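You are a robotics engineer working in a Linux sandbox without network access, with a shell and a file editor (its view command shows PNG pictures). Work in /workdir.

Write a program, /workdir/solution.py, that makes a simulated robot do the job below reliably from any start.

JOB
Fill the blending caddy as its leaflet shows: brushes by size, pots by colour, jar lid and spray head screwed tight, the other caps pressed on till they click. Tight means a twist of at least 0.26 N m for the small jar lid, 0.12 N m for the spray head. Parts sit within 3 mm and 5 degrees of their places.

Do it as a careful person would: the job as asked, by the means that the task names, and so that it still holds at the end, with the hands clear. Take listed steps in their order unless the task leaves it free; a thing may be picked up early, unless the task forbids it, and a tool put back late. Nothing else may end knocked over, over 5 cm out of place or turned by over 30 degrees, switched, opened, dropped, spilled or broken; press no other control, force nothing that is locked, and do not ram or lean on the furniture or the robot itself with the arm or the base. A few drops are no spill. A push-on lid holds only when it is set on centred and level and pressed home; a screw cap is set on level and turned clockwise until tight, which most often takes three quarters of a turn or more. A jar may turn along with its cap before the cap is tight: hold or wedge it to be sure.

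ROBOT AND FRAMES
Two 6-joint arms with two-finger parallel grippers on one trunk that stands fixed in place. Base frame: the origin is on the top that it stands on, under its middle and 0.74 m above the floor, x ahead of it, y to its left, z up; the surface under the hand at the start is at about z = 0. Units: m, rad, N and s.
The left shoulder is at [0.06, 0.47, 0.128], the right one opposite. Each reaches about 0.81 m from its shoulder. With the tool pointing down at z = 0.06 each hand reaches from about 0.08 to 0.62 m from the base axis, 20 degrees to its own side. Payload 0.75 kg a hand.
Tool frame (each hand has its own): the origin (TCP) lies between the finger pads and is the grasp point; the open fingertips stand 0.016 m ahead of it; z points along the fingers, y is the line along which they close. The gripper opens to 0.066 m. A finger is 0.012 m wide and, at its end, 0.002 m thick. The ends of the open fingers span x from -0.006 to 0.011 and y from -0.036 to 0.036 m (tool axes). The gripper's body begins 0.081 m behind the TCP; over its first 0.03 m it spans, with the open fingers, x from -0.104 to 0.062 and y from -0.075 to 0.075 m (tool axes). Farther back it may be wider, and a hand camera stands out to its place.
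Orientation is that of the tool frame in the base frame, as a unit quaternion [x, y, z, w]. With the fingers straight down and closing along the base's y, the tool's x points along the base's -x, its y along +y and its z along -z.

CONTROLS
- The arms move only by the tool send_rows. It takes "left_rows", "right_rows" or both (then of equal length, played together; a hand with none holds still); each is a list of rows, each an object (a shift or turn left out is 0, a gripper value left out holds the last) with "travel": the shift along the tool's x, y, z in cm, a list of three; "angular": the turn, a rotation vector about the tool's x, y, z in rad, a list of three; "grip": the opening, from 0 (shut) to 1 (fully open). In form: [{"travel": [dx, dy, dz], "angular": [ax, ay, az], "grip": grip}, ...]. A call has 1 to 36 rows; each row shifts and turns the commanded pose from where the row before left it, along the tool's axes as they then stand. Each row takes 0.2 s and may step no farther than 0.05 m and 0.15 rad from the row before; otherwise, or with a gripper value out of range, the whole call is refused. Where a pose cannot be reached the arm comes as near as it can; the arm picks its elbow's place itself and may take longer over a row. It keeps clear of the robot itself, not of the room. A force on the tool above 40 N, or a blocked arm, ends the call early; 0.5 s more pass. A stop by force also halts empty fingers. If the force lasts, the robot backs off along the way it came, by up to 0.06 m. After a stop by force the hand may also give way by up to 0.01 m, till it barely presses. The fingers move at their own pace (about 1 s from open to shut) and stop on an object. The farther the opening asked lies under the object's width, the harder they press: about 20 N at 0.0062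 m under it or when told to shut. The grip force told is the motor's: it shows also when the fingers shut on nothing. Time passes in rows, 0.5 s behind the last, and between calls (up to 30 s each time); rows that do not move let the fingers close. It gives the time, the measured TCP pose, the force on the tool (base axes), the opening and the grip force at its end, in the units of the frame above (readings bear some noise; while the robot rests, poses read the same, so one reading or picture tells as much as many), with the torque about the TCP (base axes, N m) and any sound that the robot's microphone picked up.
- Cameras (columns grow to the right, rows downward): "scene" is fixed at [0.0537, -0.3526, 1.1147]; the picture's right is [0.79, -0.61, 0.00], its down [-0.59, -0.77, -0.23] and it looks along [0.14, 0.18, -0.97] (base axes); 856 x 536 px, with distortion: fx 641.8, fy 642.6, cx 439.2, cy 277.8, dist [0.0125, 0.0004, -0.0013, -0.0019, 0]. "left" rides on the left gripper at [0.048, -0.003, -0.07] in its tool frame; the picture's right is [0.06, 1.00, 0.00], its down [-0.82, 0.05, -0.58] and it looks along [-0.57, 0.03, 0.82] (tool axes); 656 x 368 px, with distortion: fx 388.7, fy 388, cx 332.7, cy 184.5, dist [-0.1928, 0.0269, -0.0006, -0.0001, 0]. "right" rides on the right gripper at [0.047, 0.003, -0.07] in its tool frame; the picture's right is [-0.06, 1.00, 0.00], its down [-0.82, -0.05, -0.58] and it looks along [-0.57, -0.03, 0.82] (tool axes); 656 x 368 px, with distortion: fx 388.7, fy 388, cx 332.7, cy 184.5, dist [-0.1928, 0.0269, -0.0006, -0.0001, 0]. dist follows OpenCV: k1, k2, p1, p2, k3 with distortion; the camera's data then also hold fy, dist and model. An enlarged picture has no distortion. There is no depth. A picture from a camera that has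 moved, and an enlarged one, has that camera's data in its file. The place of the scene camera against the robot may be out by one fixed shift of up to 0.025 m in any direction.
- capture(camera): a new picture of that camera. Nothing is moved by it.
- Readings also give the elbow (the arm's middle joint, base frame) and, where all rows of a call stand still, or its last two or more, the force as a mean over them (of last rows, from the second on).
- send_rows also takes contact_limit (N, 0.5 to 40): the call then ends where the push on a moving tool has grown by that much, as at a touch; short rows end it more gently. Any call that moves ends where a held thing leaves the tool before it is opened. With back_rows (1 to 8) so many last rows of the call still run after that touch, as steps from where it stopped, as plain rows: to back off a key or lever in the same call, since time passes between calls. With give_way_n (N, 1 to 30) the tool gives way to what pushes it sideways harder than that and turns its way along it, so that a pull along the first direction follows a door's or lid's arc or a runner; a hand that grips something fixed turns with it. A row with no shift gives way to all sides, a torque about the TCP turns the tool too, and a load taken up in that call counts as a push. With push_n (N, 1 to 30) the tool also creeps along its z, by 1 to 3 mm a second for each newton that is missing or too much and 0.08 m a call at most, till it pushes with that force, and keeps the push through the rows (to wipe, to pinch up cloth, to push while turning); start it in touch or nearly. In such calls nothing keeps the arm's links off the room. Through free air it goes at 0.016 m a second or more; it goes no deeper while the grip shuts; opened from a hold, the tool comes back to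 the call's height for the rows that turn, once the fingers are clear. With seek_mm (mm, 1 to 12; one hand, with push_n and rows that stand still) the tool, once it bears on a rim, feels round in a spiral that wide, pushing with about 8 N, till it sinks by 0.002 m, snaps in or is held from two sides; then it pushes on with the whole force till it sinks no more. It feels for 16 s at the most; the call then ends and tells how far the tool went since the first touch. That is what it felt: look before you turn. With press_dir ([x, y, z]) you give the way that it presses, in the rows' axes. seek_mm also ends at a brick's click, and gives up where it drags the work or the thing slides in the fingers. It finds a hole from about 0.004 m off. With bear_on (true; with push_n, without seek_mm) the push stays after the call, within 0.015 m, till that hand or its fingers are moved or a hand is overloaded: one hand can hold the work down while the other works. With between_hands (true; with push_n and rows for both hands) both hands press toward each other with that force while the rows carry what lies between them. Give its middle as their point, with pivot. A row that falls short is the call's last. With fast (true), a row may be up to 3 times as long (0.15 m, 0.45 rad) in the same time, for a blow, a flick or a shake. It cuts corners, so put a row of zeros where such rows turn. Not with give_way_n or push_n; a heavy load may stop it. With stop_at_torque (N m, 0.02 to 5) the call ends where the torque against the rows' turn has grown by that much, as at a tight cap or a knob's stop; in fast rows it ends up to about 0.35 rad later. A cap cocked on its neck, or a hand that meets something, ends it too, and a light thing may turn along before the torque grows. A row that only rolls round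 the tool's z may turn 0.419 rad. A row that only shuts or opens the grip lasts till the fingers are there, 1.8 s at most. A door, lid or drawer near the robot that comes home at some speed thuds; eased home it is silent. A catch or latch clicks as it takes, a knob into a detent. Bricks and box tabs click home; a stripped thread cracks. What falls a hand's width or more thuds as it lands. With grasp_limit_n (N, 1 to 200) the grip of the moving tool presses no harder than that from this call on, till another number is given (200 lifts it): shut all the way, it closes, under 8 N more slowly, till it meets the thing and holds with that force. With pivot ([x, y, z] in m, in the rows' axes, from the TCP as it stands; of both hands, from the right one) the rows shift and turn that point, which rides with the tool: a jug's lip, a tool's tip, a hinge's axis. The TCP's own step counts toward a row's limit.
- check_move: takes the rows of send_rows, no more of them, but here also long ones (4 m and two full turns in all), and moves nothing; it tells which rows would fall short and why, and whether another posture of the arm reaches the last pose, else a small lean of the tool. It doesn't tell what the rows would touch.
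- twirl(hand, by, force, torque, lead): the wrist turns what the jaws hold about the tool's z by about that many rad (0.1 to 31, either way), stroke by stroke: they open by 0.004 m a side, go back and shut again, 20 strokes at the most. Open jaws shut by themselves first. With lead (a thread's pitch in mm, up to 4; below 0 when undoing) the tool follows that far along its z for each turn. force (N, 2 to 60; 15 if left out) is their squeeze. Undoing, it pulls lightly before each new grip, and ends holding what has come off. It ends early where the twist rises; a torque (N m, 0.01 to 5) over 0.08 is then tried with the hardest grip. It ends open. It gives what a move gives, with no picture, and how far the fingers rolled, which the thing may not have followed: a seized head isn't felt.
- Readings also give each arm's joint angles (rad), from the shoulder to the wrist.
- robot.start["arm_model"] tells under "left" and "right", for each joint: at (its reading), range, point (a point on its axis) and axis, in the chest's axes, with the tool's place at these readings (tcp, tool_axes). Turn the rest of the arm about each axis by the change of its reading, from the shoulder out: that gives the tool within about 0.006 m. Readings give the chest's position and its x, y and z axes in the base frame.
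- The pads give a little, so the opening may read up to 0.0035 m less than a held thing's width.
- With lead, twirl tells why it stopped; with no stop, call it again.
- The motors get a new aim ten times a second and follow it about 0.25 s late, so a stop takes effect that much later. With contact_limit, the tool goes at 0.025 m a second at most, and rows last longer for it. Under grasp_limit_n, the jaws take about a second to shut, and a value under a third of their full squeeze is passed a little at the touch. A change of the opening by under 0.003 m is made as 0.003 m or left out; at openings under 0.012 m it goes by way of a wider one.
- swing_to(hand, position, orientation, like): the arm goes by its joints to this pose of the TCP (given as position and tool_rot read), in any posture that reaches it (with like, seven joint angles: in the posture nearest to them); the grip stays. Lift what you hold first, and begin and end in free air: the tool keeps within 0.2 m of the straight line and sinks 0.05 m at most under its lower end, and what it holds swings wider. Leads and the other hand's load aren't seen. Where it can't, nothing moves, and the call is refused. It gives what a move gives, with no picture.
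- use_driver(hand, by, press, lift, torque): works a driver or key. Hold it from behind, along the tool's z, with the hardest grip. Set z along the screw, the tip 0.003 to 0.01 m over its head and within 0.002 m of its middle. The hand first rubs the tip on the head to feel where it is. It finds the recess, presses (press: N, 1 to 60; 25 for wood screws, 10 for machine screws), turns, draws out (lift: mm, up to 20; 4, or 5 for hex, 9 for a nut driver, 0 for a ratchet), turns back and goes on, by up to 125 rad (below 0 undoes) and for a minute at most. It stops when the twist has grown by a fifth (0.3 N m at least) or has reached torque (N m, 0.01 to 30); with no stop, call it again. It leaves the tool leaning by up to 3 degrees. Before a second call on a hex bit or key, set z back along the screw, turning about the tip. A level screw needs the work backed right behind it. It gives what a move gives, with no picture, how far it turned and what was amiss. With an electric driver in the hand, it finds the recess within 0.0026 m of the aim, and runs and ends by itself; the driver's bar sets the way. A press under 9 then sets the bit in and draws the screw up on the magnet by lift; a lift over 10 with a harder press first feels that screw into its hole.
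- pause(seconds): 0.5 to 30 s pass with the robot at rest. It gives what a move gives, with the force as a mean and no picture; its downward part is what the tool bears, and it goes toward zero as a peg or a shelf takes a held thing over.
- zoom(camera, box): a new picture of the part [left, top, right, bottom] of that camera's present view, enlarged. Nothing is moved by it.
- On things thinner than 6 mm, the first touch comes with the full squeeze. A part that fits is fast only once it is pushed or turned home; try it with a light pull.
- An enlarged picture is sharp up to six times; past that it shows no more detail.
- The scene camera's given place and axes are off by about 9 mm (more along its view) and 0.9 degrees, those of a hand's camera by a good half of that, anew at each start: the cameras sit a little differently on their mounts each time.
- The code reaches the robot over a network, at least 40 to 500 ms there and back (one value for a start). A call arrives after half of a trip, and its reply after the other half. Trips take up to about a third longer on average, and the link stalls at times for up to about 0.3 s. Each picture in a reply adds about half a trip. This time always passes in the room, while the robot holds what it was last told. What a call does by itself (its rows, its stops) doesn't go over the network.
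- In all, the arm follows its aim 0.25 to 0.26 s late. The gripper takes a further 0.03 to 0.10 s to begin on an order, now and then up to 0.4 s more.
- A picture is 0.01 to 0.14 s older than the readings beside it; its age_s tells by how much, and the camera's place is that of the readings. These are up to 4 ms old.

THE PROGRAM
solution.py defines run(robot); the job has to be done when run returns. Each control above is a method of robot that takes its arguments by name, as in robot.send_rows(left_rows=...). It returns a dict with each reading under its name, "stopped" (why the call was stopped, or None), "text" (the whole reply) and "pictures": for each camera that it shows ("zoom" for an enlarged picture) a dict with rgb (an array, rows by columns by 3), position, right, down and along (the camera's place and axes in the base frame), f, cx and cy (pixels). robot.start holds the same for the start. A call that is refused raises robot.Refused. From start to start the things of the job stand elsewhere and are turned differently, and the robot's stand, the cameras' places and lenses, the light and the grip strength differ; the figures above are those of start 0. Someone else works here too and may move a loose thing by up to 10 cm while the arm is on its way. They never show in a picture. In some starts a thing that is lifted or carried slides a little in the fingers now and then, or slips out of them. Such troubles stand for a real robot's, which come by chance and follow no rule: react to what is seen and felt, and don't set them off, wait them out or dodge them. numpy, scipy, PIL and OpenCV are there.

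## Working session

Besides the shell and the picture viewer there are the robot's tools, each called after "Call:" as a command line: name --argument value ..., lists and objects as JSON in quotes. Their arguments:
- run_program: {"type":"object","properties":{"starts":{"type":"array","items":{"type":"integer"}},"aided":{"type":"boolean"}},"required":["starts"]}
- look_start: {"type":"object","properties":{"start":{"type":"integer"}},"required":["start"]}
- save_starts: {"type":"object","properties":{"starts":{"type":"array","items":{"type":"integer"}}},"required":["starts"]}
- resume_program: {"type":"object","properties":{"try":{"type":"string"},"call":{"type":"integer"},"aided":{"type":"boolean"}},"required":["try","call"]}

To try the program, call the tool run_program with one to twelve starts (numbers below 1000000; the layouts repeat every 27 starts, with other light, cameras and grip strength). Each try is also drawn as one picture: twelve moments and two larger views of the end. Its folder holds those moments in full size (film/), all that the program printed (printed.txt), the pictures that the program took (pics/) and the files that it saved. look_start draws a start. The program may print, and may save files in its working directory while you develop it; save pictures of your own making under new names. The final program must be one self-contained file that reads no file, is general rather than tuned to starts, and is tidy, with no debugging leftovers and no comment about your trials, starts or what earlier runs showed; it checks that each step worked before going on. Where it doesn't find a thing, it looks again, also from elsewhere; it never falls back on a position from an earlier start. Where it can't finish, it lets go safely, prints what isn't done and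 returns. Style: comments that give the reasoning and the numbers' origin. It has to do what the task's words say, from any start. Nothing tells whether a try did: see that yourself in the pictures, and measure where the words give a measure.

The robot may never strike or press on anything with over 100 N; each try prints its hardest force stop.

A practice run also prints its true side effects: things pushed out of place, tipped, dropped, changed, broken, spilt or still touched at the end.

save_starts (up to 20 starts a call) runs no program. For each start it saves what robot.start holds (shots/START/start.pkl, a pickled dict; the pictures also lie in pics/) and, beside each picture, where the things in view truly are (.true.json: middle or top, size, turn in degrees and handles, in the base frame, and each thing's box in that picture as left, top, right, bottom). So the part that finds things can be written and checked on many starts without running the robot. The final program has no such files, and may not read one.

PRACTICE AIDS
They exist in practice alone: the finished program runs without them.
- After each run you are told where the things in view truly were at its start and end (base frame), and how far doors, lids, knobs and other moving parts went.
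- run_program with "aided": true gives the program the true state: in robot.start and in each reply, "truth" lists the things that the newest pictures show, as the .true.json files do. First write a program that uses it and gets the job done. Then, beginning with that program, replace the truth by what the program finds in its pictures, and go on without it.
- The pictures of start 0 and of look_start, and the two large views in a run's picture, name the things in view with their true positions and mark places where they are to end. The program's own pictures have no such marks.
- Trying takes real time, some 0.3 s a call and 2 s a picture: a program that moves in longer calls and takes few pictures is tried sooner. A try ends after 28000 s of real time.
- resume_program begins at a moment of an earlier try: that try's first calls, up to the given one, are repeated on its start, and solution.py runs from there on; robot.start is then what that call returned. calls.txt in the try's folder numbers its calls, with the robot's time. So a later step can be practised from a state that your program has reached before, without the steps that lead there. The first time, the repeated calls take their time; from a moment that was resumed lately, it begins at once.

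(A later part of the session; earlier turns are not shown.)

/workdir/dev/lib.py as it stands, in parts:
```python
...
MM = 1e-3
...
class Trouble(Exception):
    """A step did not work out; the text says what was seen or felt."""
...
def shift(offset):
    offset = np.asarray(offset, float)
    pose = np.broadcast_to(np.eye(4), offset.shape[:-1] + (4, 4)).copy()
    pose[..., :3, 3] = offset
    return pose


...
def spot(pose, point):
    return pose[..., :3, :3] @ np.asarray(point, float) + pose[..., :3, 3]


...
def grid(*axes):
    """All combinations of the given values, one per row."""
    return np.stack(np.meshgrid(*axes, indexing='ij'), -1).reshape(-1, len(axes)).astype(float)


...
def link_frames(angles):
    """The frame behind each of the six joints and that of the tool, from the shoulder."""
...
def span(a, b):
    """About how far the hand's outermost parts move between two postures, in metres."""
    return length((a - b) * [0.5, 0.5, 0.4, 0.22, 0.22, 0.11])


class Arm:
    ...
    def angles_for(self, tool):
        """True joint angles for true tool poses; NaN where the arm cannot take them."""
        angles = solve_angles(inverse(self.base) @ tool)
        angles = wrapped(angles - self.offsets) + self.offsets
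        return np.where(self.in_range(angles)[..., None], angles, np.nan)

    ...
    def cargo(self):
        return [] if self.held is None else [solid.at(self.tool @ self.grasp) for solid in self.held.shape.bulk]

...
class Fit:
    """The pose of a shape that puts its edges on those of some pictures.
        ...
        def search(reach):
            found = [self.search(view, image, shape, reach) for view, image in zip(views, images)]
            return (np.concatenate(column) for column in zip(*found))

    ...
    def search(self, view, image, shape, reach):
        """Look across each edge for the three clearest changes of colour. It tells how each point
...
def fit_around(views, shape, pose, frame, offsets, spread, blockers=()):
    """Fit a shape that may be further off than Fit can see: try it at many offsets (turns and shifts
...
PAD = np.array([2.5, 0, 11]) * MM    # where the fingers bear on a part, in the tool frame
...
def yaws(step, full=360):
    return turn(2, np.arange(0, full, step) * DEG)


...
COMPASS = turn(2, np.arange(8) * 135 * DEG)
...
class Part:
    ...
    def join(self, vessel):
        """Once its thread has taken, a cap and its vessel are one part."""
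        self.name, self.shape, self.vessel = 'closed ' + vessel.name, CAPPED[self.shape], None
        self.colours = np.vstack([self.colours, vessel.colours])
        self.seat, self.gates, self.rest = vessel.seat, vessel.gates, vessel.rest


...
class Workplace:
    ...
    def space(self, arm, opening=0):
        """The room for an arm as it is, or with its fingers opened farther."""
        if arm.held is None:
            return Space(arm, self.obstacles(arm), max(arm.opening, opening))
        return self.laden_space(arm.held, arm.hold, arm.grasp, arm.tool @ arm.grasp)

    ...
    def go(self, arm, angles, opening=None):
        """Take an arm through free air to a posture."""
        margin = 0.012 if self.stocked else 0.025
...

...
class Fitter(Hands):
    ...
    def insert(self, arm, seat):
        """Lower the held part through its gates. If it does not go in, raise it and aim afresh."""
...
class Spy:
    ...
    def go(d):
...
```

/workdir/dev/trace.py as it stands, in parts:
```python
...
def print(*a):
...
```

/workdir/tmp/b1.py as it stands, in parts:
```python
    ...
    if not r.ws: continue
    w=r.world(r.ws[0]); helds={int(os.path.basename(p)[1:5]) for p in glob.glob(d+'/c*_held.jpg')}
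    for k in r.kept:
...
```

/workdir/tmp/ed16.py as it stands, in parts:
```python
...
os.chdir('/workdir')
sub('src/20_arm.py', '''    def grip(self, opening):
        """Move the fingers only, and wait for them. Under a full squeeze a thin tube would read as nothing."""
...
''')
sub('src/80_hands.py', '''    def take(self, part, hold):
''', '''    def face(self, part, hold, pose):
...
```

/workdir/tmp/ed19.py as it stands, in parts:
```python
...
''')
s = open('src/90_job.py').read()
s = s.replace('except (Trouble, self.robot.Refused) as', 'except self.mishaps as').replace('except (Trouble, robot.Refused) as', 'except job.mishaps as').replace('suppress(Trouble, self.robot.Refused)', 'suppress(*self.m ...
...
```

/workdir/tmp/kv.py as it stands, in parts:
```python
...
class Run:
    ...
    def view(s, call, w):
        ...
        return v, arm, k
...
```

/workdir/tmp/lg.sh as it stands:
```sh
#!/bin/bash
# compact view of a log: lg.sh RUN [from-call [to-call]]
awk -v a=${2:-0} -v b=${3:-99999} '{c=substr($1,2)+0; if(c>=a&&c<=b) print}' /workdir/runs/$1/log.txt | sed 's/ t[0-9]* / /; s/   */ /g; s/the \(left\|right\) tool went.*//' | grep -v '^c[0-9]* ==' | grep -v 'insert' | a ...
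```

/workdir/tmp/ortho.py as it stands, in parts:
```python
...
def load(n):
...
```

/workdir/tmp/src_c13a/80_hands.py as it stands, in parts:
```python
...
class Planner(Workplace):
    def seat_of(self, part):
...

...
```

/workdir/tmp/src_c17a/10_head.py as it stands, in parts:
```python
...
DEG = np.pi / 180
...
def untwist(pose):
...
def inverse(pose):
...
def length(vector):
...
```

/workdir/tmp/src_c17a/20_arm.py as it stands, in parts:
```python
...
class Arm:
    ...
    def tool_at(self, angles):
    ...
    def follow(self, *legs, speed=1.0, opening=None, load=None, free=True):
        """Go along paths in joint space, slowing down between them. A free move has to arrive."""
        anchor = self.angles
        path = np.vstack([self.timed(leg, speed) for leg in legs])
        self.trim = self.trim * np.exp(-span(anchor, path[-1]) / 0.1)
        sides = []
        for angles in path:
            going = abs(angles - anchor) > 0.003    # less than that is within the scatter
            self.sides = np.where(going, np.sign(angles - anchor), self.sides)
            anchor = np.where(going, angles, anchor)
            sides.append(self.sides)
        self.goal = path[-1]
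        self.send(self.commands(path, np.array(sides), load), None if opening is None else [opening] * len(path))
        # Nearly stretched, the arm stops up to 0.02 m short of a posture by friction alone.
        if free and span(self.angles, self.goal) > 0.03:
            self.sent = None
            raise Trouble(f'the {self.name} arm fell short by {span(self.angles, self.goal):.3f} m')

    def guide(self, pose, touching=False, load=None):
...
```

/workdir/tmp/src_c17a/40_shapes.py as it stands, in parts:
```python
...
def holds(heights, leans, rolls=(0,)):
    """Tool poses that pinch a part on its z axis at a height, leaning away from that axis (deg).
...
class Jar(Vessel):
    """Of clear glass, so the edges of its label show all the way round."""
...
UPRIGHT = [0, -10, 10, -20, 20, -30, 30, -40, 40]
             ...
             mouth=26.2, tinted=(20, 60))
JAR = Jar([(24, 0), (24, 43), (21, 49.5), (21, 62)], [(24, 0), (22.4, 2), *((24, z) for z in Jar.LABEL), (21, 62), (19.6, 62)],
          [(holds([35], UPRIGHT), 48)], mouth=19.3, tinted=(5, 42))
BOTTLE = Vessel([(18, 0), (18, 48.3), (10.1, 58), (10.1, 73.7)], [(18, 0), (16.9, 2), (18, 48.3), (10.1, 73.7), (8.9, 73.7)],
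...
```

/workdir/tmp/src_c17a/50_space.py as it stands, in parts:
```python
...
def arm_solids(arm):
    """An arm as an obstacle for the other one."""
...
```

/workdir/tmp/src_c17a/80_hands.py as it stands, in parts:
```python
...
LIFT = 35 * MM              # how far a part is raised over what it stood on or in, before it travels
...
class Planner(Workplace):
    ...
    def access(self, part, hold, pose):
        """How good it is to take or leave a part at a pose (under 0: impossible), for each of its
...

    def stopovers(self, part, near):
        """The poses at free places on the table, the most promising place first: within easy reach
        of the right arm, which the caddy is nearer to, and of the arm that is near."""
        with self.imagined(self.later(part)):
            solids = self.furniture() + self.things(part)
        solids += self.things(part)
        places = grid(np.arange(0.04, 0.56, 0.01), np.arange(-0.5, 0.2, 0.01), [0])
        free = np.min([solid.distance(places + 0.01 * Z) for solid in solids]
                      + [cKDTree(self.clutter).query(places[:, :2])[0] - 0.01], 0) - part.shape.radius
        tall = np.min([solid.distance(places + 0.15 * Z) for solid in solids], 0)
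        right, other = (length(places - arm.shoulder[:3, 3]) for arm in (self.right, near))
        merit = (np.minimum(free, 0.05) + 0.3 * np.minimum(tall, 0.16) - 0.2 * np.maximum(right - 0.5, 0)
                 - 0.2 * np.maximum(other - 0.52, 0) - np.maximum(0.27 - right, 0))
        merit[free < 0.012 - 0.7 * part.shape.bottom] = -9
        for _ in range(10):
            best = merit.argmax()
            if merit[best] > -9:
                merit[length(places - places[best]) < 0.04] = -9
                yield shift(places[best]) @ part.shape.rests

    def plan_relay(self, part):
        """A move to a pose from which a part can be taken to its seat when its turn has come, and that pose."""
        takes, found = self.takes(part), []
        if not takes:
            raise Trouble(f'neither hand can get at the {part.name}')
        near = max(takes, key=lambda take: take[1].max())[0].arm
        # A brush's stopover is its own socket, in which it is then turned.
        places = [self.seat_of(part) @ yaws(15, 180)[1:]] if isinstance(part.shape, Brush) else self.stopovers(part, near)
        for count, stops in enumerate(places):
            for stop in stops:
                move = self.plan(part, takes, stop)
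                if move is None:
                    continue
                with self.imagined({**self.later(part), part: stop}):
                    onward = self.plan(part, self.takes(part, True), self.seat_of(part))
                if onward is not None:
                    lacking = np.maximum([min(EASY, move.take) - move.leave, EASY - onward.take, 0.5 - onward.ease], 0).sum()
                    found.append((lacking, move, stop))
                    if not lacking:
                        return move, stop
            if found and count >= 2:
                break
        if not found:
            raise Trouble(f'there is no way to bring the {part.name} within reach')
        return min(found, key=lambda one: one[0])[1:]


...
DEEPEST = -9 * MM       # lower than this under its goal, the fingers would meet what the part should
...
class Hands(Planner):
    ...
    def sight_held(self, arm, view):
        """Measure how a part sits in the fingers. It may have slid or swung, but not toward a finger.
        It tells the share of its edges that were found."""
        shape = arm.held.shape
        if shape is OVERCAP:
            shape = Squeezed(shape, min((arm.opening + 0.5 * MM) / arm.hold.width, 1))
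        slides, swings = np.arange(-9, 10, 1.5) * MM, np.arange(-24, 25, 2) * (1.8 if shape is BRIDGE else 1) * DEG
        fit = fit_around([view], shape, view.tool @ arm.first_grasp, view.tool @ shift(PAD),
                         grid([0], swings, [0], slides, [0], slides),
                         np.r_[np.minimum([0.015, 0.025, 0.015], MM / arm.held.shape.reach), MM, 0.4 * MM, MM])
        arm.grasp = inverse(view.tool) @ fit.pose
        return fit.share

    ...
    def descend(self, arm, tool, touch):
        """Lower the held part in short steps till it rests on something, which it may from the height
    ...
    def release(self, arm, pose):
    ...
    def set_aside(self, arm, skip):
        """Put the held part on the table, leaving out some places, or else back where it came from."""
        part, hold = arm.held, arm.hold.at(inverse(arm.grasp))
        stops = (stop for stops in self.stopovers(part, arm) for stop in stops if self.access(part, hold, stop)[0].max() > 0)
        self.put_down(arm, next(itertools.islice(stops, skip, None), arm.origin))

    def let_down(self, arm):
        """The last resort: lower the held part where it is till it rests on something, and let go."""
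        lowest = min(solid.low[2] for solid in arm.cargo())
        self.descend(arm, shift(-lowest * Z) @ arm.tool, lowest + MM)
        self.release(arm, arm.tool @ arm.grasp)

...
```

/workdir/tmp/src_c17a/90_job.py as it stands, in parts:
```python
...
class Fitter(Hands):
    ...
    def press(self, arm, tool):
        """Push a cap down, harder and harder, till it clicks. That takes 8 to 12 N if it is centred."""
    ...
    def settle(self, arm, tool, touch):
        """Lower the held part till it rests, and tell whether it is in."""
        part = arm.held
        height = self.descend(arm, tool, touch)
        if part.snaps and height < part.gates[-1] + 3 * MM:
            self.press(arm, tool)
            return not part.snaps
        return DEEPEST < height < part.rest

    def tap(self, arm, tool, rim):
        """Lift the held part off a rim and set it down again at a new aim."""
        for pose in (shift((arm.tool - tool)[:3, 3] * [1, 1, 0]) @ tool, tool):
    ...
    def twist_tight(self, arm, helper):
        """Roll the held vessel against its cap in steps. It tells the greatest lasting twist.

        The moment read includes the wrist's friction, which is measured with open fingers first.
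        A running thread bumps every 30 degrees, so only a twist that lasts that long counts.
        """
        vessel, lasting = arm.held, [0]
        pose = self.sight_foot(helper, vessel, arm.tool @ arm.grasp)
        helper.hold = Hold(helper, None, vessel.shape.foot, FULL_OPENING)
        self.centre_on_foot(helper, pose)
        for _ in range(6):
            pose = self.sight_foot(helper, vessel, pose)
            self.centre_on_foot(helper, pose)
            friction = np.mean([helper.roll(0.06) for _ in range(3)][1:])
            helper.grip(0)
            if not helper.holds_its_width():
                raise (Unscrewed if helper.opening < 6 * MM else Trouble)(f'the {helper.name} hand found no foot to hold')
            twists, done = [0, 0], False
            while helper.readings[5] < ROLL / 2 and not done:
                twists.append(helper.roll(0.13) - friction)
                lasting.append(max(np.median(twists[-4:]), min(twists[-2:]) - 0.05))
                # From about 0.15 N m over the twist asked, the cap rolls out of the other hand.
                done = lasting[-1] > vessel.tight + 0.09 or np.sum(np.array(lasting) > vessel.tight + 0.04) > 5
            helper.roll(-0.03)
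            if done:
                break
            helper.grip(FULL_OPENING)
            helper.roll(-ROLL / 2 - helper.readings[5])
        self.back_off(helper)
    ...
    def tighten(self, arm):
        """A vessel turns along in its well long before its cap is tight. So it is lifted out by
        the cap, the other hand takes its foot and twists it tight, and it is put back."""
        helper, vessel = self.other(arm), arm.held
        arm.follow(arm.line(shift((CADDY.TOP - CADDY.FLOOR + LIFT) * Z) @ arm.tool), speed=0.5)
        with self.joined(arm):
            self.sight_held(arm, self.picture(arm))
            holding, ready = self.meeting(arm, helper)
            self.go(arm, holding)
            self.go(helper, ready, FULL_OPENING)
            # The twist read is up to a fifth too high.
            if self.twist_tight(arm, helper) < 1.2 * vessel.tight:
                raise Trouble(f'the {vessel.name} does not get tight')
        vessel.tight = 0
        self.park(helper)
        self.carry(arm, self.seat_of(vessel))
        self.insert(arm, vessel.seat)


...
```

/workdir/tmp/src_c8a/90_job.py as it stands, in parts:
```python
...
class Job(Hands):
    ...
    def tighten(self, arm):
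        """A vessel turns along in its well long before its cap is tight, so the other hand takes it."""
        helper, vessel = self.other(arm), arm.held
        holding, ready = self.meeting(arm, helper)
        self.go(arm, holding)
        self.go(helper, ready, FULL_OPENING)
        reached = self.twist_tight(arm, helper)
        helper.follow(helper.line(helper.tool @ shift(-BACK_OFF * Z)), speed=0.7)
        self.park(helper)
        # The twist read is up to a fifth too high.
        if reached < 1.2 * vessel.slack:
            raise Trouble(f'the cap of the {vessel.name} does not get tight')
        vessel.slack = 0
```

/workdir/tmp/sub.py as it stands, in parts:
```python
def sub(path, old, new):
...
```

```bash
cd /workdir; awk '{c=substr($1,2)+0; if(c>=590&&c<=870) print}' runs/069_start305/log.txt | grep -v "fit caddy\|tap$" | cut -d' ' -f1,3- | cut -c1-110 | awk '!/BLOCKED/ || ++n%5==1' | head -40; echo;  bash tmp/lg.sh 069_start305 1100 1205 | cut -c1-700;  bash tmp/lg.sh 069_start321 560 675 | cut -c1-700
```

```text
c608   descend touch 72 -> -9.0 side (-0.1 0.3) AIR
c654   descend touch 72 -> -9.0 side (0.1 0.3) AIR
c700   descend touch 72 -> -9.0 side (0.2 -0.0) AIR
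c746   descend touch 72 -> -9.0 side (-0.1 -0.1) AIR
c793   descend touch 72 -> -9.0 side (-0.6 0.4) AIR
c795   in hand 12/50 slip (0.4 -0.1 -0.6) (1.0 0.6 1.0) w 12.6
c795   caddy 0/0 seat moved (-0.0 0.0 0.0)
c845   descend touch 77 -> -9.0 side (-0.7 -1.1) AIR
c846 !!! Trouble: the blue brush does not go in.
c850   in hand 18/55 slip (-0.7 -0.1 1.8) (0.6 -1.0 -0.4) w 12.6
c860   descend touch 4 -> -0.3 side (0.1 0.3)

 |sight 41/70 m0.45 moved (0.4 -0.5 0.1) |caddy 255/301 (0.2 0.2 -0.0) |top black brush m 0.56 lean (-0.6 -1.5) spin -0.6 true (-0.9 -1.1) tilt 0 yaw -1 |caddy 266/310 (-0.3 -0.2 -0.0) |top red brush m 0.51 lean (0.3 -1.6) spin -0.1 true (0.1 -1.1) tilt 0 yaw 0 |caddy 230/253 (0.1 0.1 -0.1) |top blue brush m 0.58 lean (-0.7 -0.7) spin -1.6 true (-0.9 0.0) tilt 0 yaw -1 |caddy 222/244 (-0.2 -0.1 -0.1) |top green brush m 0.48 lean (-0.9 -0.3) spin 0.9 true (-1.9 -0.9) tilt 0 yaw 1 |caddy 182/203 (0.3 0.1 -0.0) |top white brush m 0.39 lean (1.7 -0.1) spin -0.6 true (0.1 0.2) tilt 0 yaw 1
c1125 take cup right lean -20 head 120 w 54.5 gap 7.0 at (110.0 -210.0 0.0) |sight 150/193 m0.70 moved (0.2 0.2 -0.6) |held w 52.0 off (-0.2 0.0 -0.6) ease 1.0 |ih 151/186 slip (-0.1 0.5 -0.1) (0.4 0.5 -0.0) w 52.0 |ih 152/186 slip (-0.0 0.0 -0.0) (-0.0 -0.0 0.0) w 52.0 |caddy 92/106 (-0.1 0.5 0.3) |d 15 -> 8.8 B |tap |d 10 -> 10.1 B |tap |d 10 -> 12.5 B |tap |d 10 -> 12.1 B |tap |d 10 -> 10.2 B |tap |d 10 -> 11.6 B |tap |d 10 -> 10.2 B |tap |d 10 -> 10.2 B |tap |d 10 -> 8.7 B |ih 132/173 slip (-0.2 -18.9 -0.2) (0.8 0.1 -3.9) w 51.0
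c1200 !!! Trouble: the cup does not sit in the fingers as it should. |ih 160/176 slip (-0.1 -0.0 0.0) (-0.7 -0.1 1.1) w 51.0
 |d 15 -> 0.2 |seated jar 168/321 m0.25 off (-0.8 0.3 -0.2) (0.3 0.1 -0.0) mid (-0.7 0.1)
c571 take bottle left lean -30 head -30 w 36.0 gap 7.0 at (495.0 242.7 1.6) |sight 106/140 m0.69 moved (1.4 0.0 -0.8) |held w 34.8 off (-0.1 -0.0 0.1) ease 1.0 |ih 87/95 slip (0.1 -0.1 0.0) (0.9 -0.5 0.3) w 34.8 |d 4 -> -0.7 
c597 take bottle right lean 30 head -45 w 36.0 gap 7.0 at (40.0 -200.0 0.0) |sight 128/171 m0.62 moved (-3.1 -1.3 0.1) |held w 34.1 off (0.3 0.0 0.7) ease 1.0 |ih 114/145 slip (-0.0 -10.7 -0.1) (5.4 -0.7 3.4) w 33.8 |ih 118/145 slip (0.1 0.1 -0.0) (-0.2 -0.0 0.2) w 33.8 |ih 119/145 slip (-0.0 0.0 0.0) (0.1 0.0 -0.0) w 33.8 |caddy 99/119 (0.1 0.2 -0.1) |d 15 -> 9.1 B |tap |d 10 -> 12.4 B |tap |d 10 -> 12.5 B |tap |d 10 -> 10.8 B |tap |d 10 -> 12.0 B |tap |d 10 -> 11.2 B |tap |d 10 -> 12.1 B |tap |d 10 -> 9.9 B |tap |d 10 -> 11.2 B |ih 101/136 slip (-0.8 12.0 0.3) (0.5 0.3 -2.2) w 34.1
c671 !!! Trouble: the bottle does not sit in the fingers as it should. |ih 105/135 slip (-0.1 1.5 0.1) (-1.6 -0.3 1.6) w 34.1
```

```bash
cd /workdir; awk '{c=substr($1,2)+0; if(c>=215&&c<=930) print}' runs/069_start305/log.txt | grep -v "fit caddy\|tap$" | cut -d' ' -f1,3- | cut -c1-120 | awk '!/AIR/ || ++n%6==1' | tail -n +1 | sed -n '/blue brush/,$p' | head -40; ls runs/069_start305/*held.jpg | sed 's/.*c0*//; s/_held.jpg//' | tr '\n' ' '
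```

```text
c360 == blue brush
c360  take blue brush right lean 65 head -30 w 13.6 gap 7.0 at (265.3 -714.8 22.2)
c363   sight 84/119 merit 0.49 moved (-0.6 0.8 -1.8) turned (-0.3 -1.6 0.1)
c368   held w 12.6 off (-0.8 -0.0 -0.7) ease 1.0
c371   in hand 32/60 slip (-0.0 0.0 0.1) (1.2 0.4 1.4) w 12.6
c371  insert blue brush ease 1.0
c372   in hand 32/60 slip (-0.0 -0.0 0.0) (-0.0 -0.0 -0.0) w 12.6
c372   caddy 0/0 seat moved (-0.0 0.0 0.0)
c384   descend touch 77 -> 69.4 side (-0.0 -1.2) BLOCKED
c391   descend touch 71 -> 69.3 side (-0.5 -0.7) BLOCKED
c398   descend touch 71 -> 69.7 side (-0.1 -0.5) BLOCKED
c406   descend touch 71 -> 69.3 side (0.1 -0.5) BLOCKED
c414   descend touch 71 -> 69.3 side (-0.0 -0.0) BLOCKED
c422   descend touch 71 -> 69.4 side (0.2 -0.3) BLOCKED
c430   descend touch 71 -> 69.2 side (0.1 -0.7) BLOCKED
c438   descend touch 71 -> 68.6 side (-0.4 -0.8) BLOCKED
c447   descend touch 71 -> 68.4 side (0.1 -0.8) BLOCKED
c449   in hand 30/58 slip (-0.1 0.1 -0.0) (-2.2 -0.0 -2.4) w 12.6
c449   caddy 0/0 seat moved (-0.0 0.0 0.0)
c460   descend touch 77 -> 71.0 side (-0.3 -0.0) BLOCKED
c467   descend touch 72 -> 70.4 side (0.0 -0.0) BLOCKED
c514   descend touch 72 -> -9.0 side (-0.3 0.0) AIR
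c793   descend touch 72 -> -9.0 side (-0.6 0.4) AIR
c795   in hand 12/50 slip (0.4 -0.1 -0.6) (1.0 0.6 1.0) w 12.6
c795   caddy 0/0 seat moved (-0.0 0.0 0.0)
c846 !!! Trouble: the blue brush does not go in.
c850   in hand 18/55 slip (-0.7 -0.1 1.8) (0.6 -1.0 -0.4) w 12.6
c860   descend touch 4 -> -0.3 side (0.1 0.3)
c873 search blue brush
c889  found {'blue brush': '(0.8 1.9 1.3) up 0.01 z 0.022'}
c889 == blue brush
c889  take blue brush right lean -75 head 170 w 13.6 gap 7.0 at (265.5 -711.4 21.3)
c891   sight 98/106 merit 0.75 moved (-1.1 0.1 1.0) turned (0.0 0.3 -0.3)
c899   held w 12.8 off (0.4 -0.0 0.3) ease 0.7
c903   in hand 86/90 slip (-0.0 -0.7 0.0) (-0.5 0.7 -0.5) w 12.8
c903  insert blue brush ease 1.0
c904   in hand 87/90 slip (0.0 -0.0 0.0) (-0.0 -0.0 -0.0) w 12.8
c904   caddy 0/0 seat moved (0.0 0.0 0.0)
119 141 163 189 213 214 246 247 310 311 371 372 449 795 850 903 904 967 968 1033 1034 1135 1136 1200 1204 1257 1258 1288 1312 1313 1342 1343 1373 1374 1389 1433 1486 1487 1515 1516 1594 1677 1678 1720 1721 1757 1758 1789 1790 1818 1819 1849 1850 1881 1882 1912 1913 1941 1942 1966 1999 2000 
```

```bash
cd /workdir; python3 tmp/mont.py tmp/m.png 3 560 runs/069_start305/c0372_held.jpg runs/069_start305/c0449_held.jpg runs/069_start305/c0795_held.jpg runs/069_start305/c0904_held.jpg runs/069_start305/c0363_part.jpg runs/069_start305/c0850_held.jpg; sed -n '/^class Brush/,/^class [A-Z]/p' src/40_shapes.py | head -60
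```

```text
class Brush(Turned):
    """From the tip of the handle up to the bristles, with its flat along x."""

    spins, graze = np.array([0, np.pi]), 0
    rests = Turned.rests[:0]    # flat on the table it is hard to get at
    # Let go in its hole in the bridge, it drops into its seat, or leans there with its tip on the caddy's top.
    stands = np.array([np.eye(4)] + [shift(14 * MM * Z) @ about(53 * MM * Z, twist(np.r_[tilt * DEG * side, 0, 0, 0]))
                                     for tilt in range(7, 20, 2) for side in circle(36)])

    def __init__(self, handle, neck, head, long):
        outline = [(2, 0), (3, 3), (handle, 57), (handle, 110), (neck, 152, min(neck, 0.85 * handle)),
                   (0.96 * head, 173, 3.5), (0.96 * head, 188, 3), (head, long, 1.5)]
        # Held on the round part of the handle, between the two rails of its rack.
        grips = holds([112], [-75, -65, -55, 55, 65, 75], np.arange(0, 180, 10))
        super().__init__(outline, [(2, 0), (3, 3), (neck, 152), (0.96 * head, 188), (head, long)], [(grips, 2 * handle)], 3,
                         tinted=(40, 140))
        self.patches.append(self.wall_patch(190, long - 2))
        self.doubles = np.vstack([shift(np.arange(-45, 46, 3)[:, None] * MM * Z) @ about(self.top / 2 * Z, turn(1, flip))
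                                  for flip in (0, np.pi)])
        # On its rack; on the table, half off the rack or across other brushes.
        self.attitudes, *self.falls = (yaws(2) @ self.lying(*how) for how in ((19.5, 1.5), (7.5, 0), (15, 7), (31, 0)))
        self.rescues = [(grips @ shift(-3 * MM * Z), 2 * handle * MM)]    # by the very fingertips
        self.flats = holds([183], UPRIGHT[:7]), 7 * MM                    # from above, by the ferrule

    def leaning(self, lean):
        """Its pose in its seat if its top is off by so much. In the bridge, 67 mm up, it has 1.3 mm of play."""
        play = unit(lean) * min(length(lean), 1.3 * MM)
        return shift(play) @ about(67 * MM * Z, swing(Z, lean - play + (self.top - 67 * MM) * Z))


class Vessel(Turned):
```

View /workdir/tmp/m.png

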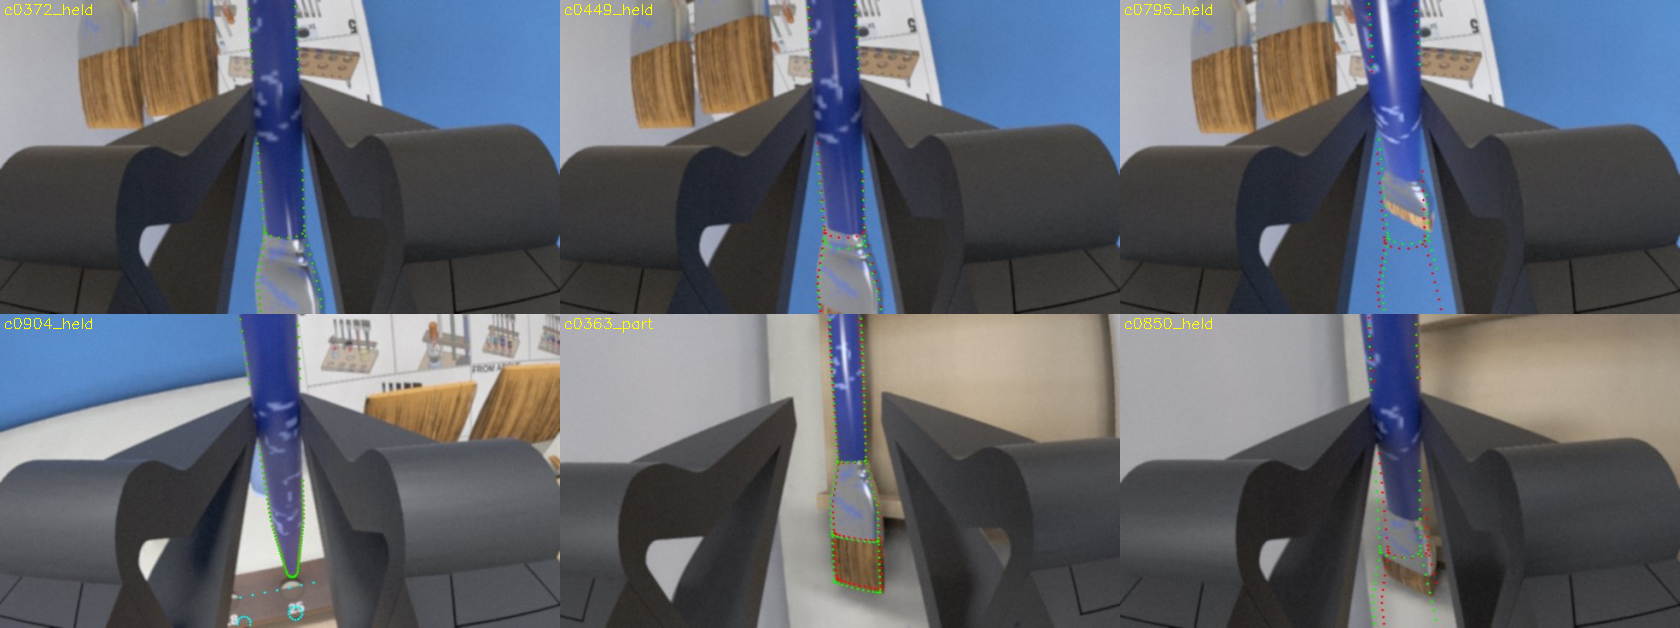

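```bash
cd /workdir; python3 - <<'E'
import glob,re,collections
for f in sorted(glob.glob('runs/06[2389]*/log.txt')):
    L=open(f).read().split('\n')
    for i,l in enumerate(L):
        m=re.search(r' take (\w+ brush) (left|right) lean (\d+) head (\S+) .* at (.*)',l)
        if m:
            n=0;res=[]
            for k in L[i+1:]:
                if ' take ' in k or '==' in k: break
                d=re.search(r'descend touch \S+ -> (\S+)',k)
                if d: res.append(d[1])
            print(f[5:8],f[14:17],m[1],m[3],m[4],m[5],' '.join(res[:12]))
E
```

```text
062 199 blue brush 65 -30 (188.9 -666.6 22.7) -4.3
062 203 blue brush 65 -30 (215.1 -642.7 22.8) -3.2
062 204 blue brush 65 -20 (283.2 -645.2 23.2) -3.5
062 206 blue brush 65 -30 (240.2 -644.4 21.5) -3.5
063 199 blue brush 65 -30 (189.3 -666.4 23.3) -4.0
063 203 blue brush 65 -30 (214.3 -642.4 22.7) -3.6
063 206 blue brush 65 -30 (239.9 -644.5 20.9) 1.2
063 212 blue brush 75 -30 (209.5 -738.2 22.5) -2.7
068 206 blue brush 65 -30 (240.1 -644.3 22.4) -3.3
069 298 blue brush 55 -20 (242.9 -645.3 21.9) -2.2
069 305 blue brush 65 -30 (265.3 -714.8 22.2) 69.4 69.3 69.7 69.3 69.3 69.4 69.2 68.6 68.4 71.0 70.4 -9.0
069 306 black brush 65 -30 (212.1 -580.9 24.7) -2.1
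069 320 blue brush 75 -30 (211.2 -737.7 23.7) -2.2
```

```bash
cd /workdir; python3 - <<'E'
import glob,re,collections
for f in sorted(glob.glob('runs/06[2389]*/log.txt')):
    L=open(f).read().split('\n'); out=None
    for l in L+[' insert x ease']:
        m=re.search(r' insert (.*) ease',l)
        if m or '!!!' in l or 'seated' in l:
            if out and len(out)>2 and re.search('cup|pot|jar$|bottle',out[0]) and any('B' in o for o in out): print(f[5:8],f[14:17],*out,'TROUBLE'*('!!!' in l))
            out=[m[1]] if m else None
        if out:
            d=re.search(r'descend touch \S+ -> (\S+) side \((\S+) (\S+)\)( B)?',l)
            if d: out.append(f'{float(d[1]):.0f}'+('B' if d[4] else ''))
            d=re.search(r'in hand \S+ slip \(\S+ (\S+)',l)
            if d and len(out)>1: out.append(f'[sw {d[1]}]')
E
```

```text
062 191 bottle 10B 1 
062 191 closed jar 6B 6B 6B 6B 6B 6B 6B 6B 6B 6B 6B 6B 5B [sw 0.3] 6B 5B 5B 5B 5B 5B 6B 5B 6B 6B 15B 5B 5B [sw -0.5] 5B 5B 5B 6B 5B 5B 5B 6B 5B 6B 16B 5B 5B TROUBLE
062 191 closed bottle 14B 14B 0 
062 193 cup 9B 8B 13B 11B 11B 11B 11B 12B 9B 11B 10B 10B 10B [sw -21.8] 10B 10B 11B 10B 10B 10B 10B 14B 10B 14B 14B 13B 13B [sw -2.7] 18B TROUBLE
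062 193 cup 8B 12B 12B 11B 11B 11B 10B 11B 10B 9B 9B 9B 10B [sw -22.0] 11B 11B 11B 10B 11B 11B 11B 12B 13B 11B 13B 10B 14B [sw 1.7] 9B 6B 13B 12B 12B 12B 11B 11B 10B 11B 10B 10B 10B TROUBLE
062 193 bottle 10B 10B 0 
062 193 closed jar 9B 13B -0 
062 196 closed jar 10B 8B 13B 12B 12B 13B 11B 13B 12B 12B 12B 12B 12B [sw -3.6] 13B 12B 13B 11B 13B 12B 11B 13B 12B 13B 12B 12B 13B [sw -0.5] 12B 12B 12B 12B 12B 12B 12B 12B 13B 13B 13B 12B 13B TROUBLE
062 200 closed bottle 8B 12B -1 
062 200 teal pot 15B 13B 14B 13B 15B 14B 1 
062 203 jar 10B 9B 9B 14B 0 
062 203 bottle 17B 0 
062 204 closed jar 13B 13B -0 
062 207 cup 8B -2 
062 207 closed bottle 10B -0 
062 208 jar 9B 1 
062 208 closed bottle 8B 8B 8B -2 
062 210 jar 4B 4B 4B 6B 4B 5B 6B 4B 6B 3 
069 297 closed jar 9B 13B -1 
069 297 blue pot 4B 4B 4B 4B 4B 4B 4B 4B 4B [sw 0.4] 2 
069 298 jar 14B 14B 0 
069 298 closed jar 14B 13B 0 
069 300 closed jar 13B 13B 16B 9B 13B 13B 13B -0 
069 301 jar 11B 14B 1 
069 302 closed jar 10B 9B 9B -1 
069 303 cup 9B 0 
069 305 cup 9B 10B 12B 12B 10B 12B 10B 10B 9B [sw -18.9] TROUBLE
069 305 closed bottle 9B 13B -0 
069 319 closed jar 10B 14B 0 
069 319 closed bottle 13B 13B 13B 13B 13B 13B 13B 9B 13B [sw -1.2] 0 
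069 320 closed jar 10B 14B 10B 10B 14B 14B 14B -0 
069 321 bottle 9B 12B 12B 11B 12B 11B 12B 10B 11B [sw 12.0] TROUBLE
069 321 closed jar 13B 0 
069 322 closed jar 13B 15B 14B 10B 13B 9B 12B 9B 12B [sw -0.7] 9B 9B 9B -1 
```

```bash
cd /workdir; cat > tmp/sf.py <<'E'
from kv import *
for f in sorted(glob.glob('/workdir/runs/06*/short*.pkl')):
    legs,k,name,err,ang,text=pickle.load(open(f,'rb')); g=legs[-1][-1]
    a,b=link_frames(ang)[6],link_frames(g)[6]
    print(f[14:30],f'span {span(ang,g)*1e3:.0f} tcp {length((a-b)[:3,3])*1e3:.1f} rot {length(untwist(inverse(a)@b)[:3])/DEG:.1f} elbow {g[2]:.2f}')
E
cd tmp; python3 sf.py; cat ../src/10_head.py | sed -n 1,40p
```

```text
063_start191/sho span 41 tcp 36.5 rot 5.4 elbow 2.13
069_start298/sho span 33 tcp 6.7 rot 0.4 elbow 0.90
069_start302/sho span 31 tcp 4.3 rot 0.6 elbow 0.68
069_start321/sho span 34 tcp 8.3 rot 0.3 elbow 0.98
"""Fill the blending caddy as its leaflet shows."""
import collections
import contextlib
import copy
import itertools

import cv2
import numpy as np
from scipy.linalg import block_diag
from scipy.optimize import least_squares
from scipy.spatial import cKDTree
from scipy.spatial.transform import Rotation

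MM = 1e-3
DEG = np.pi / 180
X, Y, Z = np.eye(3)


class Trouble(Exception):
    """A step did not work out; the text says what was seen or felt."""


# ------------------------------------------------------------------------------------------------
# Poses are 4 x 4 matrices. Nearly everything takes stacks of them, so that many are tried at once.
# ------------------------------------------------------------------------------------------------

def shift(offset):
    offset = np.asarray(offset, float)
    pose = np.broadcast_to(np.eye(4), offset.shape[:-1] + (4, 4)).copy()
    pose[..., :3, 3] = offset
    return pose


def turn(axis, angle):
    """Turn about the x, y or z axis (axis = 0, 1, 2)."""
    angle = np.asarray(angle, float)
    pose = shift(np.zeros(angle.shape + (3,)))
    a, b = (axis + 1) % 3, (axis + 2) % 3
    pose[..., a, a] = pose[..., b, b] = np.cos(angle)
    pose[..., b, a] = np.sin(angle)
```

```bash
cd /workdir; for f in runs/06[2389]*/log.txt; do awk -v f=${f:5:12} '/ insert /{n=$4" "$5} / take /{n=""} /AIR/{if(n!="")c[n]++} END{for(k in c)print f,k,c[k]}' $f; done; python3 - <<'E'
import sys; sys.path.insert(0,'tmp')
from sub import sub
sub('src/80_hands.py', '''        fit = fit_around([view], shape, view.tool @ arm.first_grasp, view.tool @ shift(PAD),
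                         grid([0], swings, [0], slides, [0], slides),
                         np.r_[np.minimum([0.015, 0.025, 0.015], MM / arm.held.shape.reach), MM, 0.4 * MM, MM])
        arm.grasp''', '''        pad, spread = view.tool @ shift(PAD), np.r_[np.minimum([0.015, 0.025, 0.015], MM / arm.held.shape.reach), MM, 0.4 * MM, MM]
        fit = fit_around([view], shape, view.tool @ arm.first_grasp, pad, grid([0], swings, [0], slides, [0], slides), spread)
        # Against a like background the search may miss what the last picture showed clearly.
        last = Fit([view], shape, view.tool @ arm.grasp, spread, (4, 3, 2), frame=pad)
        if last.count > fit.count + 2 and last.share > fit.share + 0.05:
            fit = last
        arm.grasp''')
sub('src/80_hands.py', '''    def stopovers(self, part, near):
        """The poses at free places on the table, the most promising place first: within easy reach
        of the right arm, which the caddy is nearer to, and of the arm that is near."""''', '''    def free_places(self, part, near):
        """Places on the table with room for a part, the most promising first: within easy reach
        of the right arm, which the caddy is nearer to, and of the arm that is near."""''')
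sub('src/80_hands.py', '''                yield shift(places[best]) @ part.shape.rests
''', '''                yield shift(places[best])
''')
sub('src/80_hands.py', '''        # A brush's stopover is its own socket, in which it is then turned.
        places = [self.seat_of(part) @ yaws(15, 180)[1:]] if isinstance(part.shape, Brush) else self.stopovers(part, near)
        for count''', '''        places = (place @ part.shape.rests for place in self.free_places(part, near))
        if isinstance(part.shape, Brush):    # its stopover is its own socket, in which it is then turned
            places = [self.seat_of(part) @ yaws(15, 180)[1:]]
        for count''')
sub('src/80_hands.py', '''        stops = (stop for stops in self.stopovers(part, arm) for stop in stops if self.access(part, hold, stop)[0].max() > 0)
''', '''        stops = (stop for place in self.free_places(part, arm) for stop in place @ part.shape.rests
                 if self.access(part, hold, stop)[0].max() > 0)
''')
sub('src/80_hands.py', '''        """The last resort: lower the held part where it is till it rests on something, and let go."""
        lowest = min(solid.low[2] for solid in arm.cargo())
        self.descend(arm, shift(-lowest * Z) @ arm.tool, lowest + MM)
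''', '''        """The last resort: take the held part over a free place, tilted as it is, and lower it
        till it or the hand rests on the table. If the arm gets to no such place, it is let down where it is."""
        def clearance():
            return min(solid.low[2] for solid in arm.cargo() + arm_solids(arm) if solid.high[2] > arm.shoulder[2, 3] / 2)

        middle = spot(arm.tool @ arm.grasp, arm.held.shape.top / 2 * Z)
        for place in self.free_places(arm.held, arm):
            angles = arm.angles_for(place @ COMPASS @ shift([-middle[0], -middle[1], LIFT - clearance()]) @ arm.tool)
            room = self.space(arm).room(angles)
            with contextlib.suppress(Trouble):
                if room.max() > 0.012:
                    self.go(arm, angles[room.argmax()])
                    break
        self.descend(arm, shift(-clearance() * Z) @ arm.tool, clearance() + MM)
''')
E
cat src/50_space.py
```

```text
069_start305 blue brush 8
# ------------------------------------------------------------------------------------------------
# Keeping clear of things
# ------------------------------------------------------------------------------------------------

def box_balls(low, high, pad):
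    """Balls (x, y, z, radius) that stand for a box: large ones inside, small ones along its edges."""
    low, high = np.array(low), np.array(high)
    radius = (high - low).min() / 2
    inner = grid(*(np.linspace(a + radius, b - radius, int((b - a) / radius / 1.7 + 0.1)) for a, b in zip(low, high)))
    outer = grid(*(np.linspace(a, b, int((b - a) / 0.02) + 2) for a, b in zip(low, high)))
    outer = outer[np.sum((outer == low) | (outer == high), 1) >= 2]
    return np.vstack([np.c_[inner, np.full(len(inner), radius + pad)], np.c_[outer, np.full(len(outer), pad)]])


# The gripper in its tool frame, measured in pictures: slide rail, camera, motor, second camera.
GRIPPER_BODY = np.vstack([
    box_balls([-0.025, -0.075, -0.1], [0.042, 0.075, -0.073], 3 * MM),
    box_balls([0.03, -0.011, -0.092], [0.063, 0.011, -0.068], 3 * MM),
    box_balls([-0.03, -0.03, -0.135], [0.03, 0.03, -0.1], 3 * MM),
    box_balls([-0.11, -0.024, -0.14], [-0.025, 0.024, -0.093], 4 * MM)])
WRIST_BALLS = np.array([[0, 0, z, 0.042] for z in (-0.15, -0.175, -0.2)])
FOREARM_BALLS = np.array([[0, 0, z, 0.042] for z in np.linspace(0, 0.27, 10)])
UPPER_ARM_BALLS = np.array([[0, 0, z, 0.05] for z in np.linspace(0.18, 0.3, 4)] + [[0.06, 0, 0.3, 0.055]])
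FAR = 0.03    # more room than this is no better


def finger_balls(opening):
    balls = []
    for z in (0.016, 0.009, 0.001, -0.008, -0.018, -0.029, -0.041, -0.053, -0.065):
        low, high, inner, outer = finger_section(z, opening)
        pad = 0.3 * MM + 0.03 * (0.016 - z)
        balls += [[x, side * y, z, pad] for side in (-1, 1) for y in (inner, outer)
                  for x in np.linspace(low, high, 2 if z > -0.005 else 4)]
    return np.array(balls)


def arm_solids(arm):
    """An arm as an obstacle for the other one."""
    frames = arm.base @ link_frames(arm.angles)
    shoulder, elbow, wrist, tool = frames[1, :3, 3], frames[2, :3, 3], frames[4, :3, 3], frames[6]
    reach = arm.opening / 2
    return [rod(shoulder, elbow, 0.07), rod(elbow, wrist, 0.045), rod(wrist, spot(tool, -0.1 * Z), 0.045),
            box(tool, [-0.025, -0.075, -0.1], [0.063, 0.075, -0.068]),
            box(tool, [-0.11, -0.024, -0.14], [0, 0.024, -0.093])] + [
        box(tool, [low, -reach - width, z - 0.021], [high, reach + width, z])
        for z in (0.016, -0.005, -0.026, -0.047)
        for low, high, _, width in [finger_section(z - 0.021, 0)]] + arm.cargo()


class Space:
    """The room that an arm has, with its fingers at some opening and perhaps a part in them.

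    cargo are balls in the tool frame. upright is the direction in the tool frame that has to keep
    pointing up, for things that could spill.
    """

    def __init__(self, arm, solids, opening, cargo=np.zeros((0, 4)), upright=None):
        self.arm, self.solids, self.upright = arm, solids, upright
        self.hand = np.vstack([GRIPPER_BODY, cargo, finger_balls(opening), WRIST_BALLS])
        self.bulky = len(GRIPPER_BODY) + len(cargo)
        self.radii = np.r_[self.hand[:, 3], FOREARM_BALLS[:, 3], UPPER_ARM_BALLS[:, 3]]

    def room(self, angles, floor=True, allowed=0):
        """For each set of angles the least gap to any obstacle, over what is allowed for each;
        negative if it collides or is NaN.

        Without floor, the table only counts where it is hit: low grasps have to come close to it.
        """
        flat = np.reshape(angles, (-1, 6))
        room = np.full(len(flat), -1.0)
        usable = np.flatnonzero(self.arm.in_range(flat))
        for some in np.split(usable, range(500, len(usable), 500)):
            room[some] = (self.gaps(flat[some], floor) - (allowed[some] if np.ndim(allowed) else allowed)).min(1)
        return room.reshape(np.shape(angles)[:-1])

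    def gaps(self, angles, floor=True):
        """For each set of angles, the gaps to each solid, to the table and to the arm itself."""
        frames = self.arm.base @ link_frames(angles)
        balls = np.concatenate([moved(frames[:, 6], self.hand[:, :3]), moved(frames[:, 3], FOREARM_BALLS[:, :3]),
                                moved(frames[:, 1], UPPER_ARM_BALLS[:, :3])], 1)
        gaps = np.full((len(angles), len(self.solids) + 2), FAR)
        table = (balls[..., 2] - self.radii).min(1)
        gaps[:, -2] = np.where(floor | (table < 0), table, FAR)
        # The hand and its cargo against the arm's own forearm, a rod 0.03 m in radius.
        own = moved(inverse(frames[:, 3]) @ frames[:, 6], self.hand[:self.bulky, :3])
        own[..., 2] -= np.clip(own[..., 2], 0, FOREARM - 0.03)
        own = (length(own) - 0.03 - self.radii[:self.bulky]).min(1)
        gaps[:, -1] = np.where(own < 0, own, FAR)
        low, high = (balls - self.radii[:, None]).min(1) - FAR, (balls + self.radii[:, None]).max(1) + FAR
        for index, solid in enumerate(self.solids):
            near = np.flatnonzero(np.all((high > solid.low) & (low < solid.high), 1))
            if len(near):
                reach = self.radii[:, None] + FAR
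                which, ball = np.nonzero(np.all((balls[near] + reach > solid.low) & (balls[near] - reach < solid.high), 2))
                apart = np.full((len(near), len(self.radii)), FAR)
                apart[which, ball] = solid.distance(balls[near[which], ball]) - self.radii[ball]
                gaps[near, index] = apart.min(1)
        return gaps

    def levelled(self, path, ends):
        """The nearest postures in which the cargo is as upright as at the ends of its way."""
        if self.upright is None:
            return path
        tools = self.arm.tool_at(path)
        allowed = angle_between(self.arm.tool_at(ends)[:, :3, :3] @ self.upright, Z).max()
        righting = untwist(swing(tools[..., :3, :3] @ self.upright, Z))
        excess = np.maximum(1 - allowed / (length(righting) + 1e-9), 0)
        return self.arm.angles_for(about(tools[..., :3, 3], twist(righting * excess[..., None])) @ tools)

    def route(self, start, goal, margin=0.012):
        """Legs of a way through free air. Near its two ends it needs no more room than they have."""
        if not self.arm.in_range(goal):
            raise Trouble(f'the {self.arm.name} arm cannot reach there')
        # A joint may have come to rest a little beyond the range that is planned in.
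        start = np.clip(start, JOINT_LOW + self.arm.offsets + 1.01 * JOINT_RESERVE, JOINT_HIGH + self.arm.offsets - 1.01 * JOINT_RESERVE)
        ends = np.array([start, goal])
        end_places, end_gaps = self.arm.tool_at(ends)[:, :3, 3], self.gaps(ends)
        # Only what an end all but touches may be passed closer than 3 mm.
        end_gaps = np.minimum(end_gaps, np.maximum(end_gaps.min(1, keepdims=True), 3 * MM))

        def leg(a, b):
            path = np.linspace(a, b, int(span(a, b) / 0.008) + 2)
            path[1:-1] = self.levelled(path[1:-1], ends) if len(path) > 2 else path[1:-1]
            if not abs(np.diff(path, axis=0)).max() < 0.25:
                return None
            away = length(self.arm.tool_at(path)[:, None, :3, 3] - end_places)
            needed = np.minimum(margin, (end_gaps - 1.5 * MM + 0.1 * away[..., None]).min(1))
            clear = all(self.room(path[::step], allowed=needed[::step]).min() >= 0 for step in (5, 1))
            return path if clear else None

        def straightened(stops):
            legs, at = [], 0
            while at < len(stops) - 1:
                for to in range(len(stops) - 1, at, -1):
                    path = leg(stops[at], stops[to])
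                    if path is not None:
                        break
                else:
                    return None
                legs.append(path)
                at = to
            return legs

        # Straight, or over the top: both ends raised to one height.
        for height in np.arange(end_places[:, 2].min(), 0.46, 0.04):
            lift = shift(np.maximum(height - end_places[:, 2:], 0) * Z)
            raised = self.arm.angles_for(lift @ self.arm.tool_at(ends))
            legs = straightened([start, *raised[self.room(raised) > margin], goal])
            if legs:
                return legs
        # Else two trees of random stops grow toward each other.
        rng = np.random.default_rng(0)
        trees = [[[start]], [[goal]]]
        for attempt in range(1500):
            mine, other = trees[attempt % 2], trees[1 - attempt % 2]
            stop = start + (goal - start) * rng.uniform(-0.1, 1.1, 6) + rng.normal(size=6) * rng.uniform(0.1, 0.9)
            branch = min(mine, key=lambda stops: span(stops[-1], stop))
            stop = self.levelled(branch[-1] + (stop - branch[-1]) * min(1, 0.3 / span(branch[-1], stop)), ends)
            if self.room(stop) < 0 or leg(branch[-1], stop) is None:
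                continue
            mine.append(branch + [stop])
            meet = min(other, key=lambda stops: span(stops[-1], stop))
            if leg(stop, meet[-1]) is not None:
                stops = mine[-1] + meet[::-1]
                legs = straightened(stops[::-1] if attempt % 2 else stops)
                if legs:
                    return legs
        raise Trouble(f'no free way for the {self.arm.name} arm')
```

```bash
cd /workdir; python3 - <<'E'
import sys,re; sys.path.insert(0,'tmp')
from sub import sub
s=open('src/80_hands.py').read()
a=s.index('        """The last resort: take the held'); b=s.index('        self.release(arm, arm.tool @ arm.grasp)')
s=s[:a]+'''        """The last resort: take the held part over a free place, tilted as it is, lower it till it rests
        on something, and let go. If the arm gets to no such place, it is let down where it is."""
        middle = spot(arm.tool @ arm.grasp, arm.held.shape.top / 2 * Z) * [1, 1, 0]
        down = shift(-min(solid.low[2] for solid in arm.cargo()) * np.linspace(0, 1, 5)[:, None, None] * Z)
        for place in self.free_places(arm.held, arm):
            angles = arm.angles_for(down[:-1] @ place @ COMPASS @ shift(-middle) @ arm.tool)
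            room = self.space(arm).room(angles, floor=False).min(0)
            with contextlib.suppress(Trouble):
                if room.max() > 0.012:
                    self.go(arm, angles[0, room.argmax()])
                    break
        self.descend(arm, down[-1, 0] @ arm.tool, MM - down[-1, 0, 2, 3])
'''+s[b:]
open('src/80_hands.py','w').write(s)
sub('src/80_hands.py','''        down = shift(-min(solid.low[2] for solid in arm.cargo()) * np.linspace(0, 1, 5)[:, None, None] * Z)
        for place in self.free_places(arm.held, arm):
            angles = arm.angles_for(down[:-1] @ place @ COMPASS @ shift(-middle) @ arm.tool)
''','''        lowest = min(solid.low[2] for solid in arm.cargo())
        way_down = shift(np.outer([0, -0.4, -0.8], lowest * Z))[:, None]
        for place in self.free_places(arm.held, arm):
            angles = arm.angles_for(way_down @ place @ COMPASS @ shift(-middle) @ arm.tool)
''')
sub('src/80_hands.py','''        self.descend(arm, down[-1, 0] @ arm.tool, MM - down[-1, 0, 2, 3])
''','''        self.descend(arm, shift(-lowest * Z) @ arm.tool, lowest + MM)
''')
sub('src/90_job.py','''        height = self.descend(arm, tool, touch)
        if part.snaps and height < part.gates[-1] + 3 * MM:
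            self.press(arm, tool)
            return not part.snaps
        return DEEPEST < height < part.rest
''','''        height = self.descend(arm, tool, touch)
        if height == DEEPEST:
            raise Trouble(f'the {part.name} comes to rest on nothing')
        if part.snaps and height < part.gates[-1] + 3 * MM:
            self.press(arm, tool)
            return not part.snaps
        return height < part.rest
''')
sub('src/90_job.py','''        A running thread bumps every 30 degrees, so only a twist that lasts that long counts.
''','''        A running thread bumps every 30 degrees, by up to 0.15 N m. So a twist counts in full only if
        it lasts that long, and for less if it is read just twice or once.
''')
sub('src/90_job.py','''min(twists[-2:]) - 0.05))''','''min(twists[-2:]) - 0.05, twists[-1] - 0.2))''')
sub('src/90_job.py','''            # The twist read is up to a fifth too high.
            if self.twist_tight(arm, helper) < 1.2 * vessel.tight:
                raise Trouble(f'the {vessel.name} does not get tight')
        vessel.tight = 0
''','''            reached = self.twist_tight(arm, helper)
            if reached < 1.2 * vessel.tight:    # the twist read is up to a fifth too high
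                raise Trouble(f'the {vessel.name} does not get tight')
        print(f'The {vessel.name} is tight: {reached:.2f} N m.')
        vessel.tight = 0
''')
sub('src/20_arm.py','''        # Nearly stretched, the arm stops up to 0.02 m short of a posture by friction alone.
        if free and span(self.angles, self.goal) > 0.03:
            self.sent = None
            raise Trouble(f'the {self.name} arm fell short by {span(self.angles, self.goal):.3f} m')
''','''        miss = length((self.tool - self.tool_at(self.goal))[:3, 3])
        if free and miss > 0.02:    # nearly stretched, the arm stops up to 0.01 m short by friction alone
            self.sent = None
            raise Trouble(f'the {self.name} arm fell short by {miss:.3f} m')
''')
sub('src/40_shapes.py','''JAR = Jar([(24, 0)''','''# The jar's thin wall gives by up to 5 mm in the grip, so its width there is entered 1.5 mm short.
JAR = Jar([(24, 0)''')
sub('src/40_shapes.py','''[(holds([35], UPRIGHT), 48)], mouth=19.3''','''[(holds([35], UPRIGHT), 46.5)], mouth=19.3''')
E
grep -n "stopovers" src/*.py dev/trace.py tmp/dry.py; grep -n "foot" src/40_shapes.py
python3 - <<'E'
import glob,re,numpy as np
m=[]
for f in glob.glob('/workdir/runs/069*/raw.txt'):
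    for l in open(f):
        x=re.search(r' send at .* miss \((\S+) (\S+) (\S+)\)',l)
        if x: m.append((np.linalg.norm([float(v) for v in x.groups()]),f[22:26],l[:6]))
m.sort(); print(len(m),[(round(a,1),b,c) for a,b,c in m[-12:]])
E
```

```text
89:    """The same for flat parts: the lowest corner of the fingertips stays 2.5 mm above their foot."""
231:        self.height, self.foot = height * MM, 2 * vessel.radius
0 []
```

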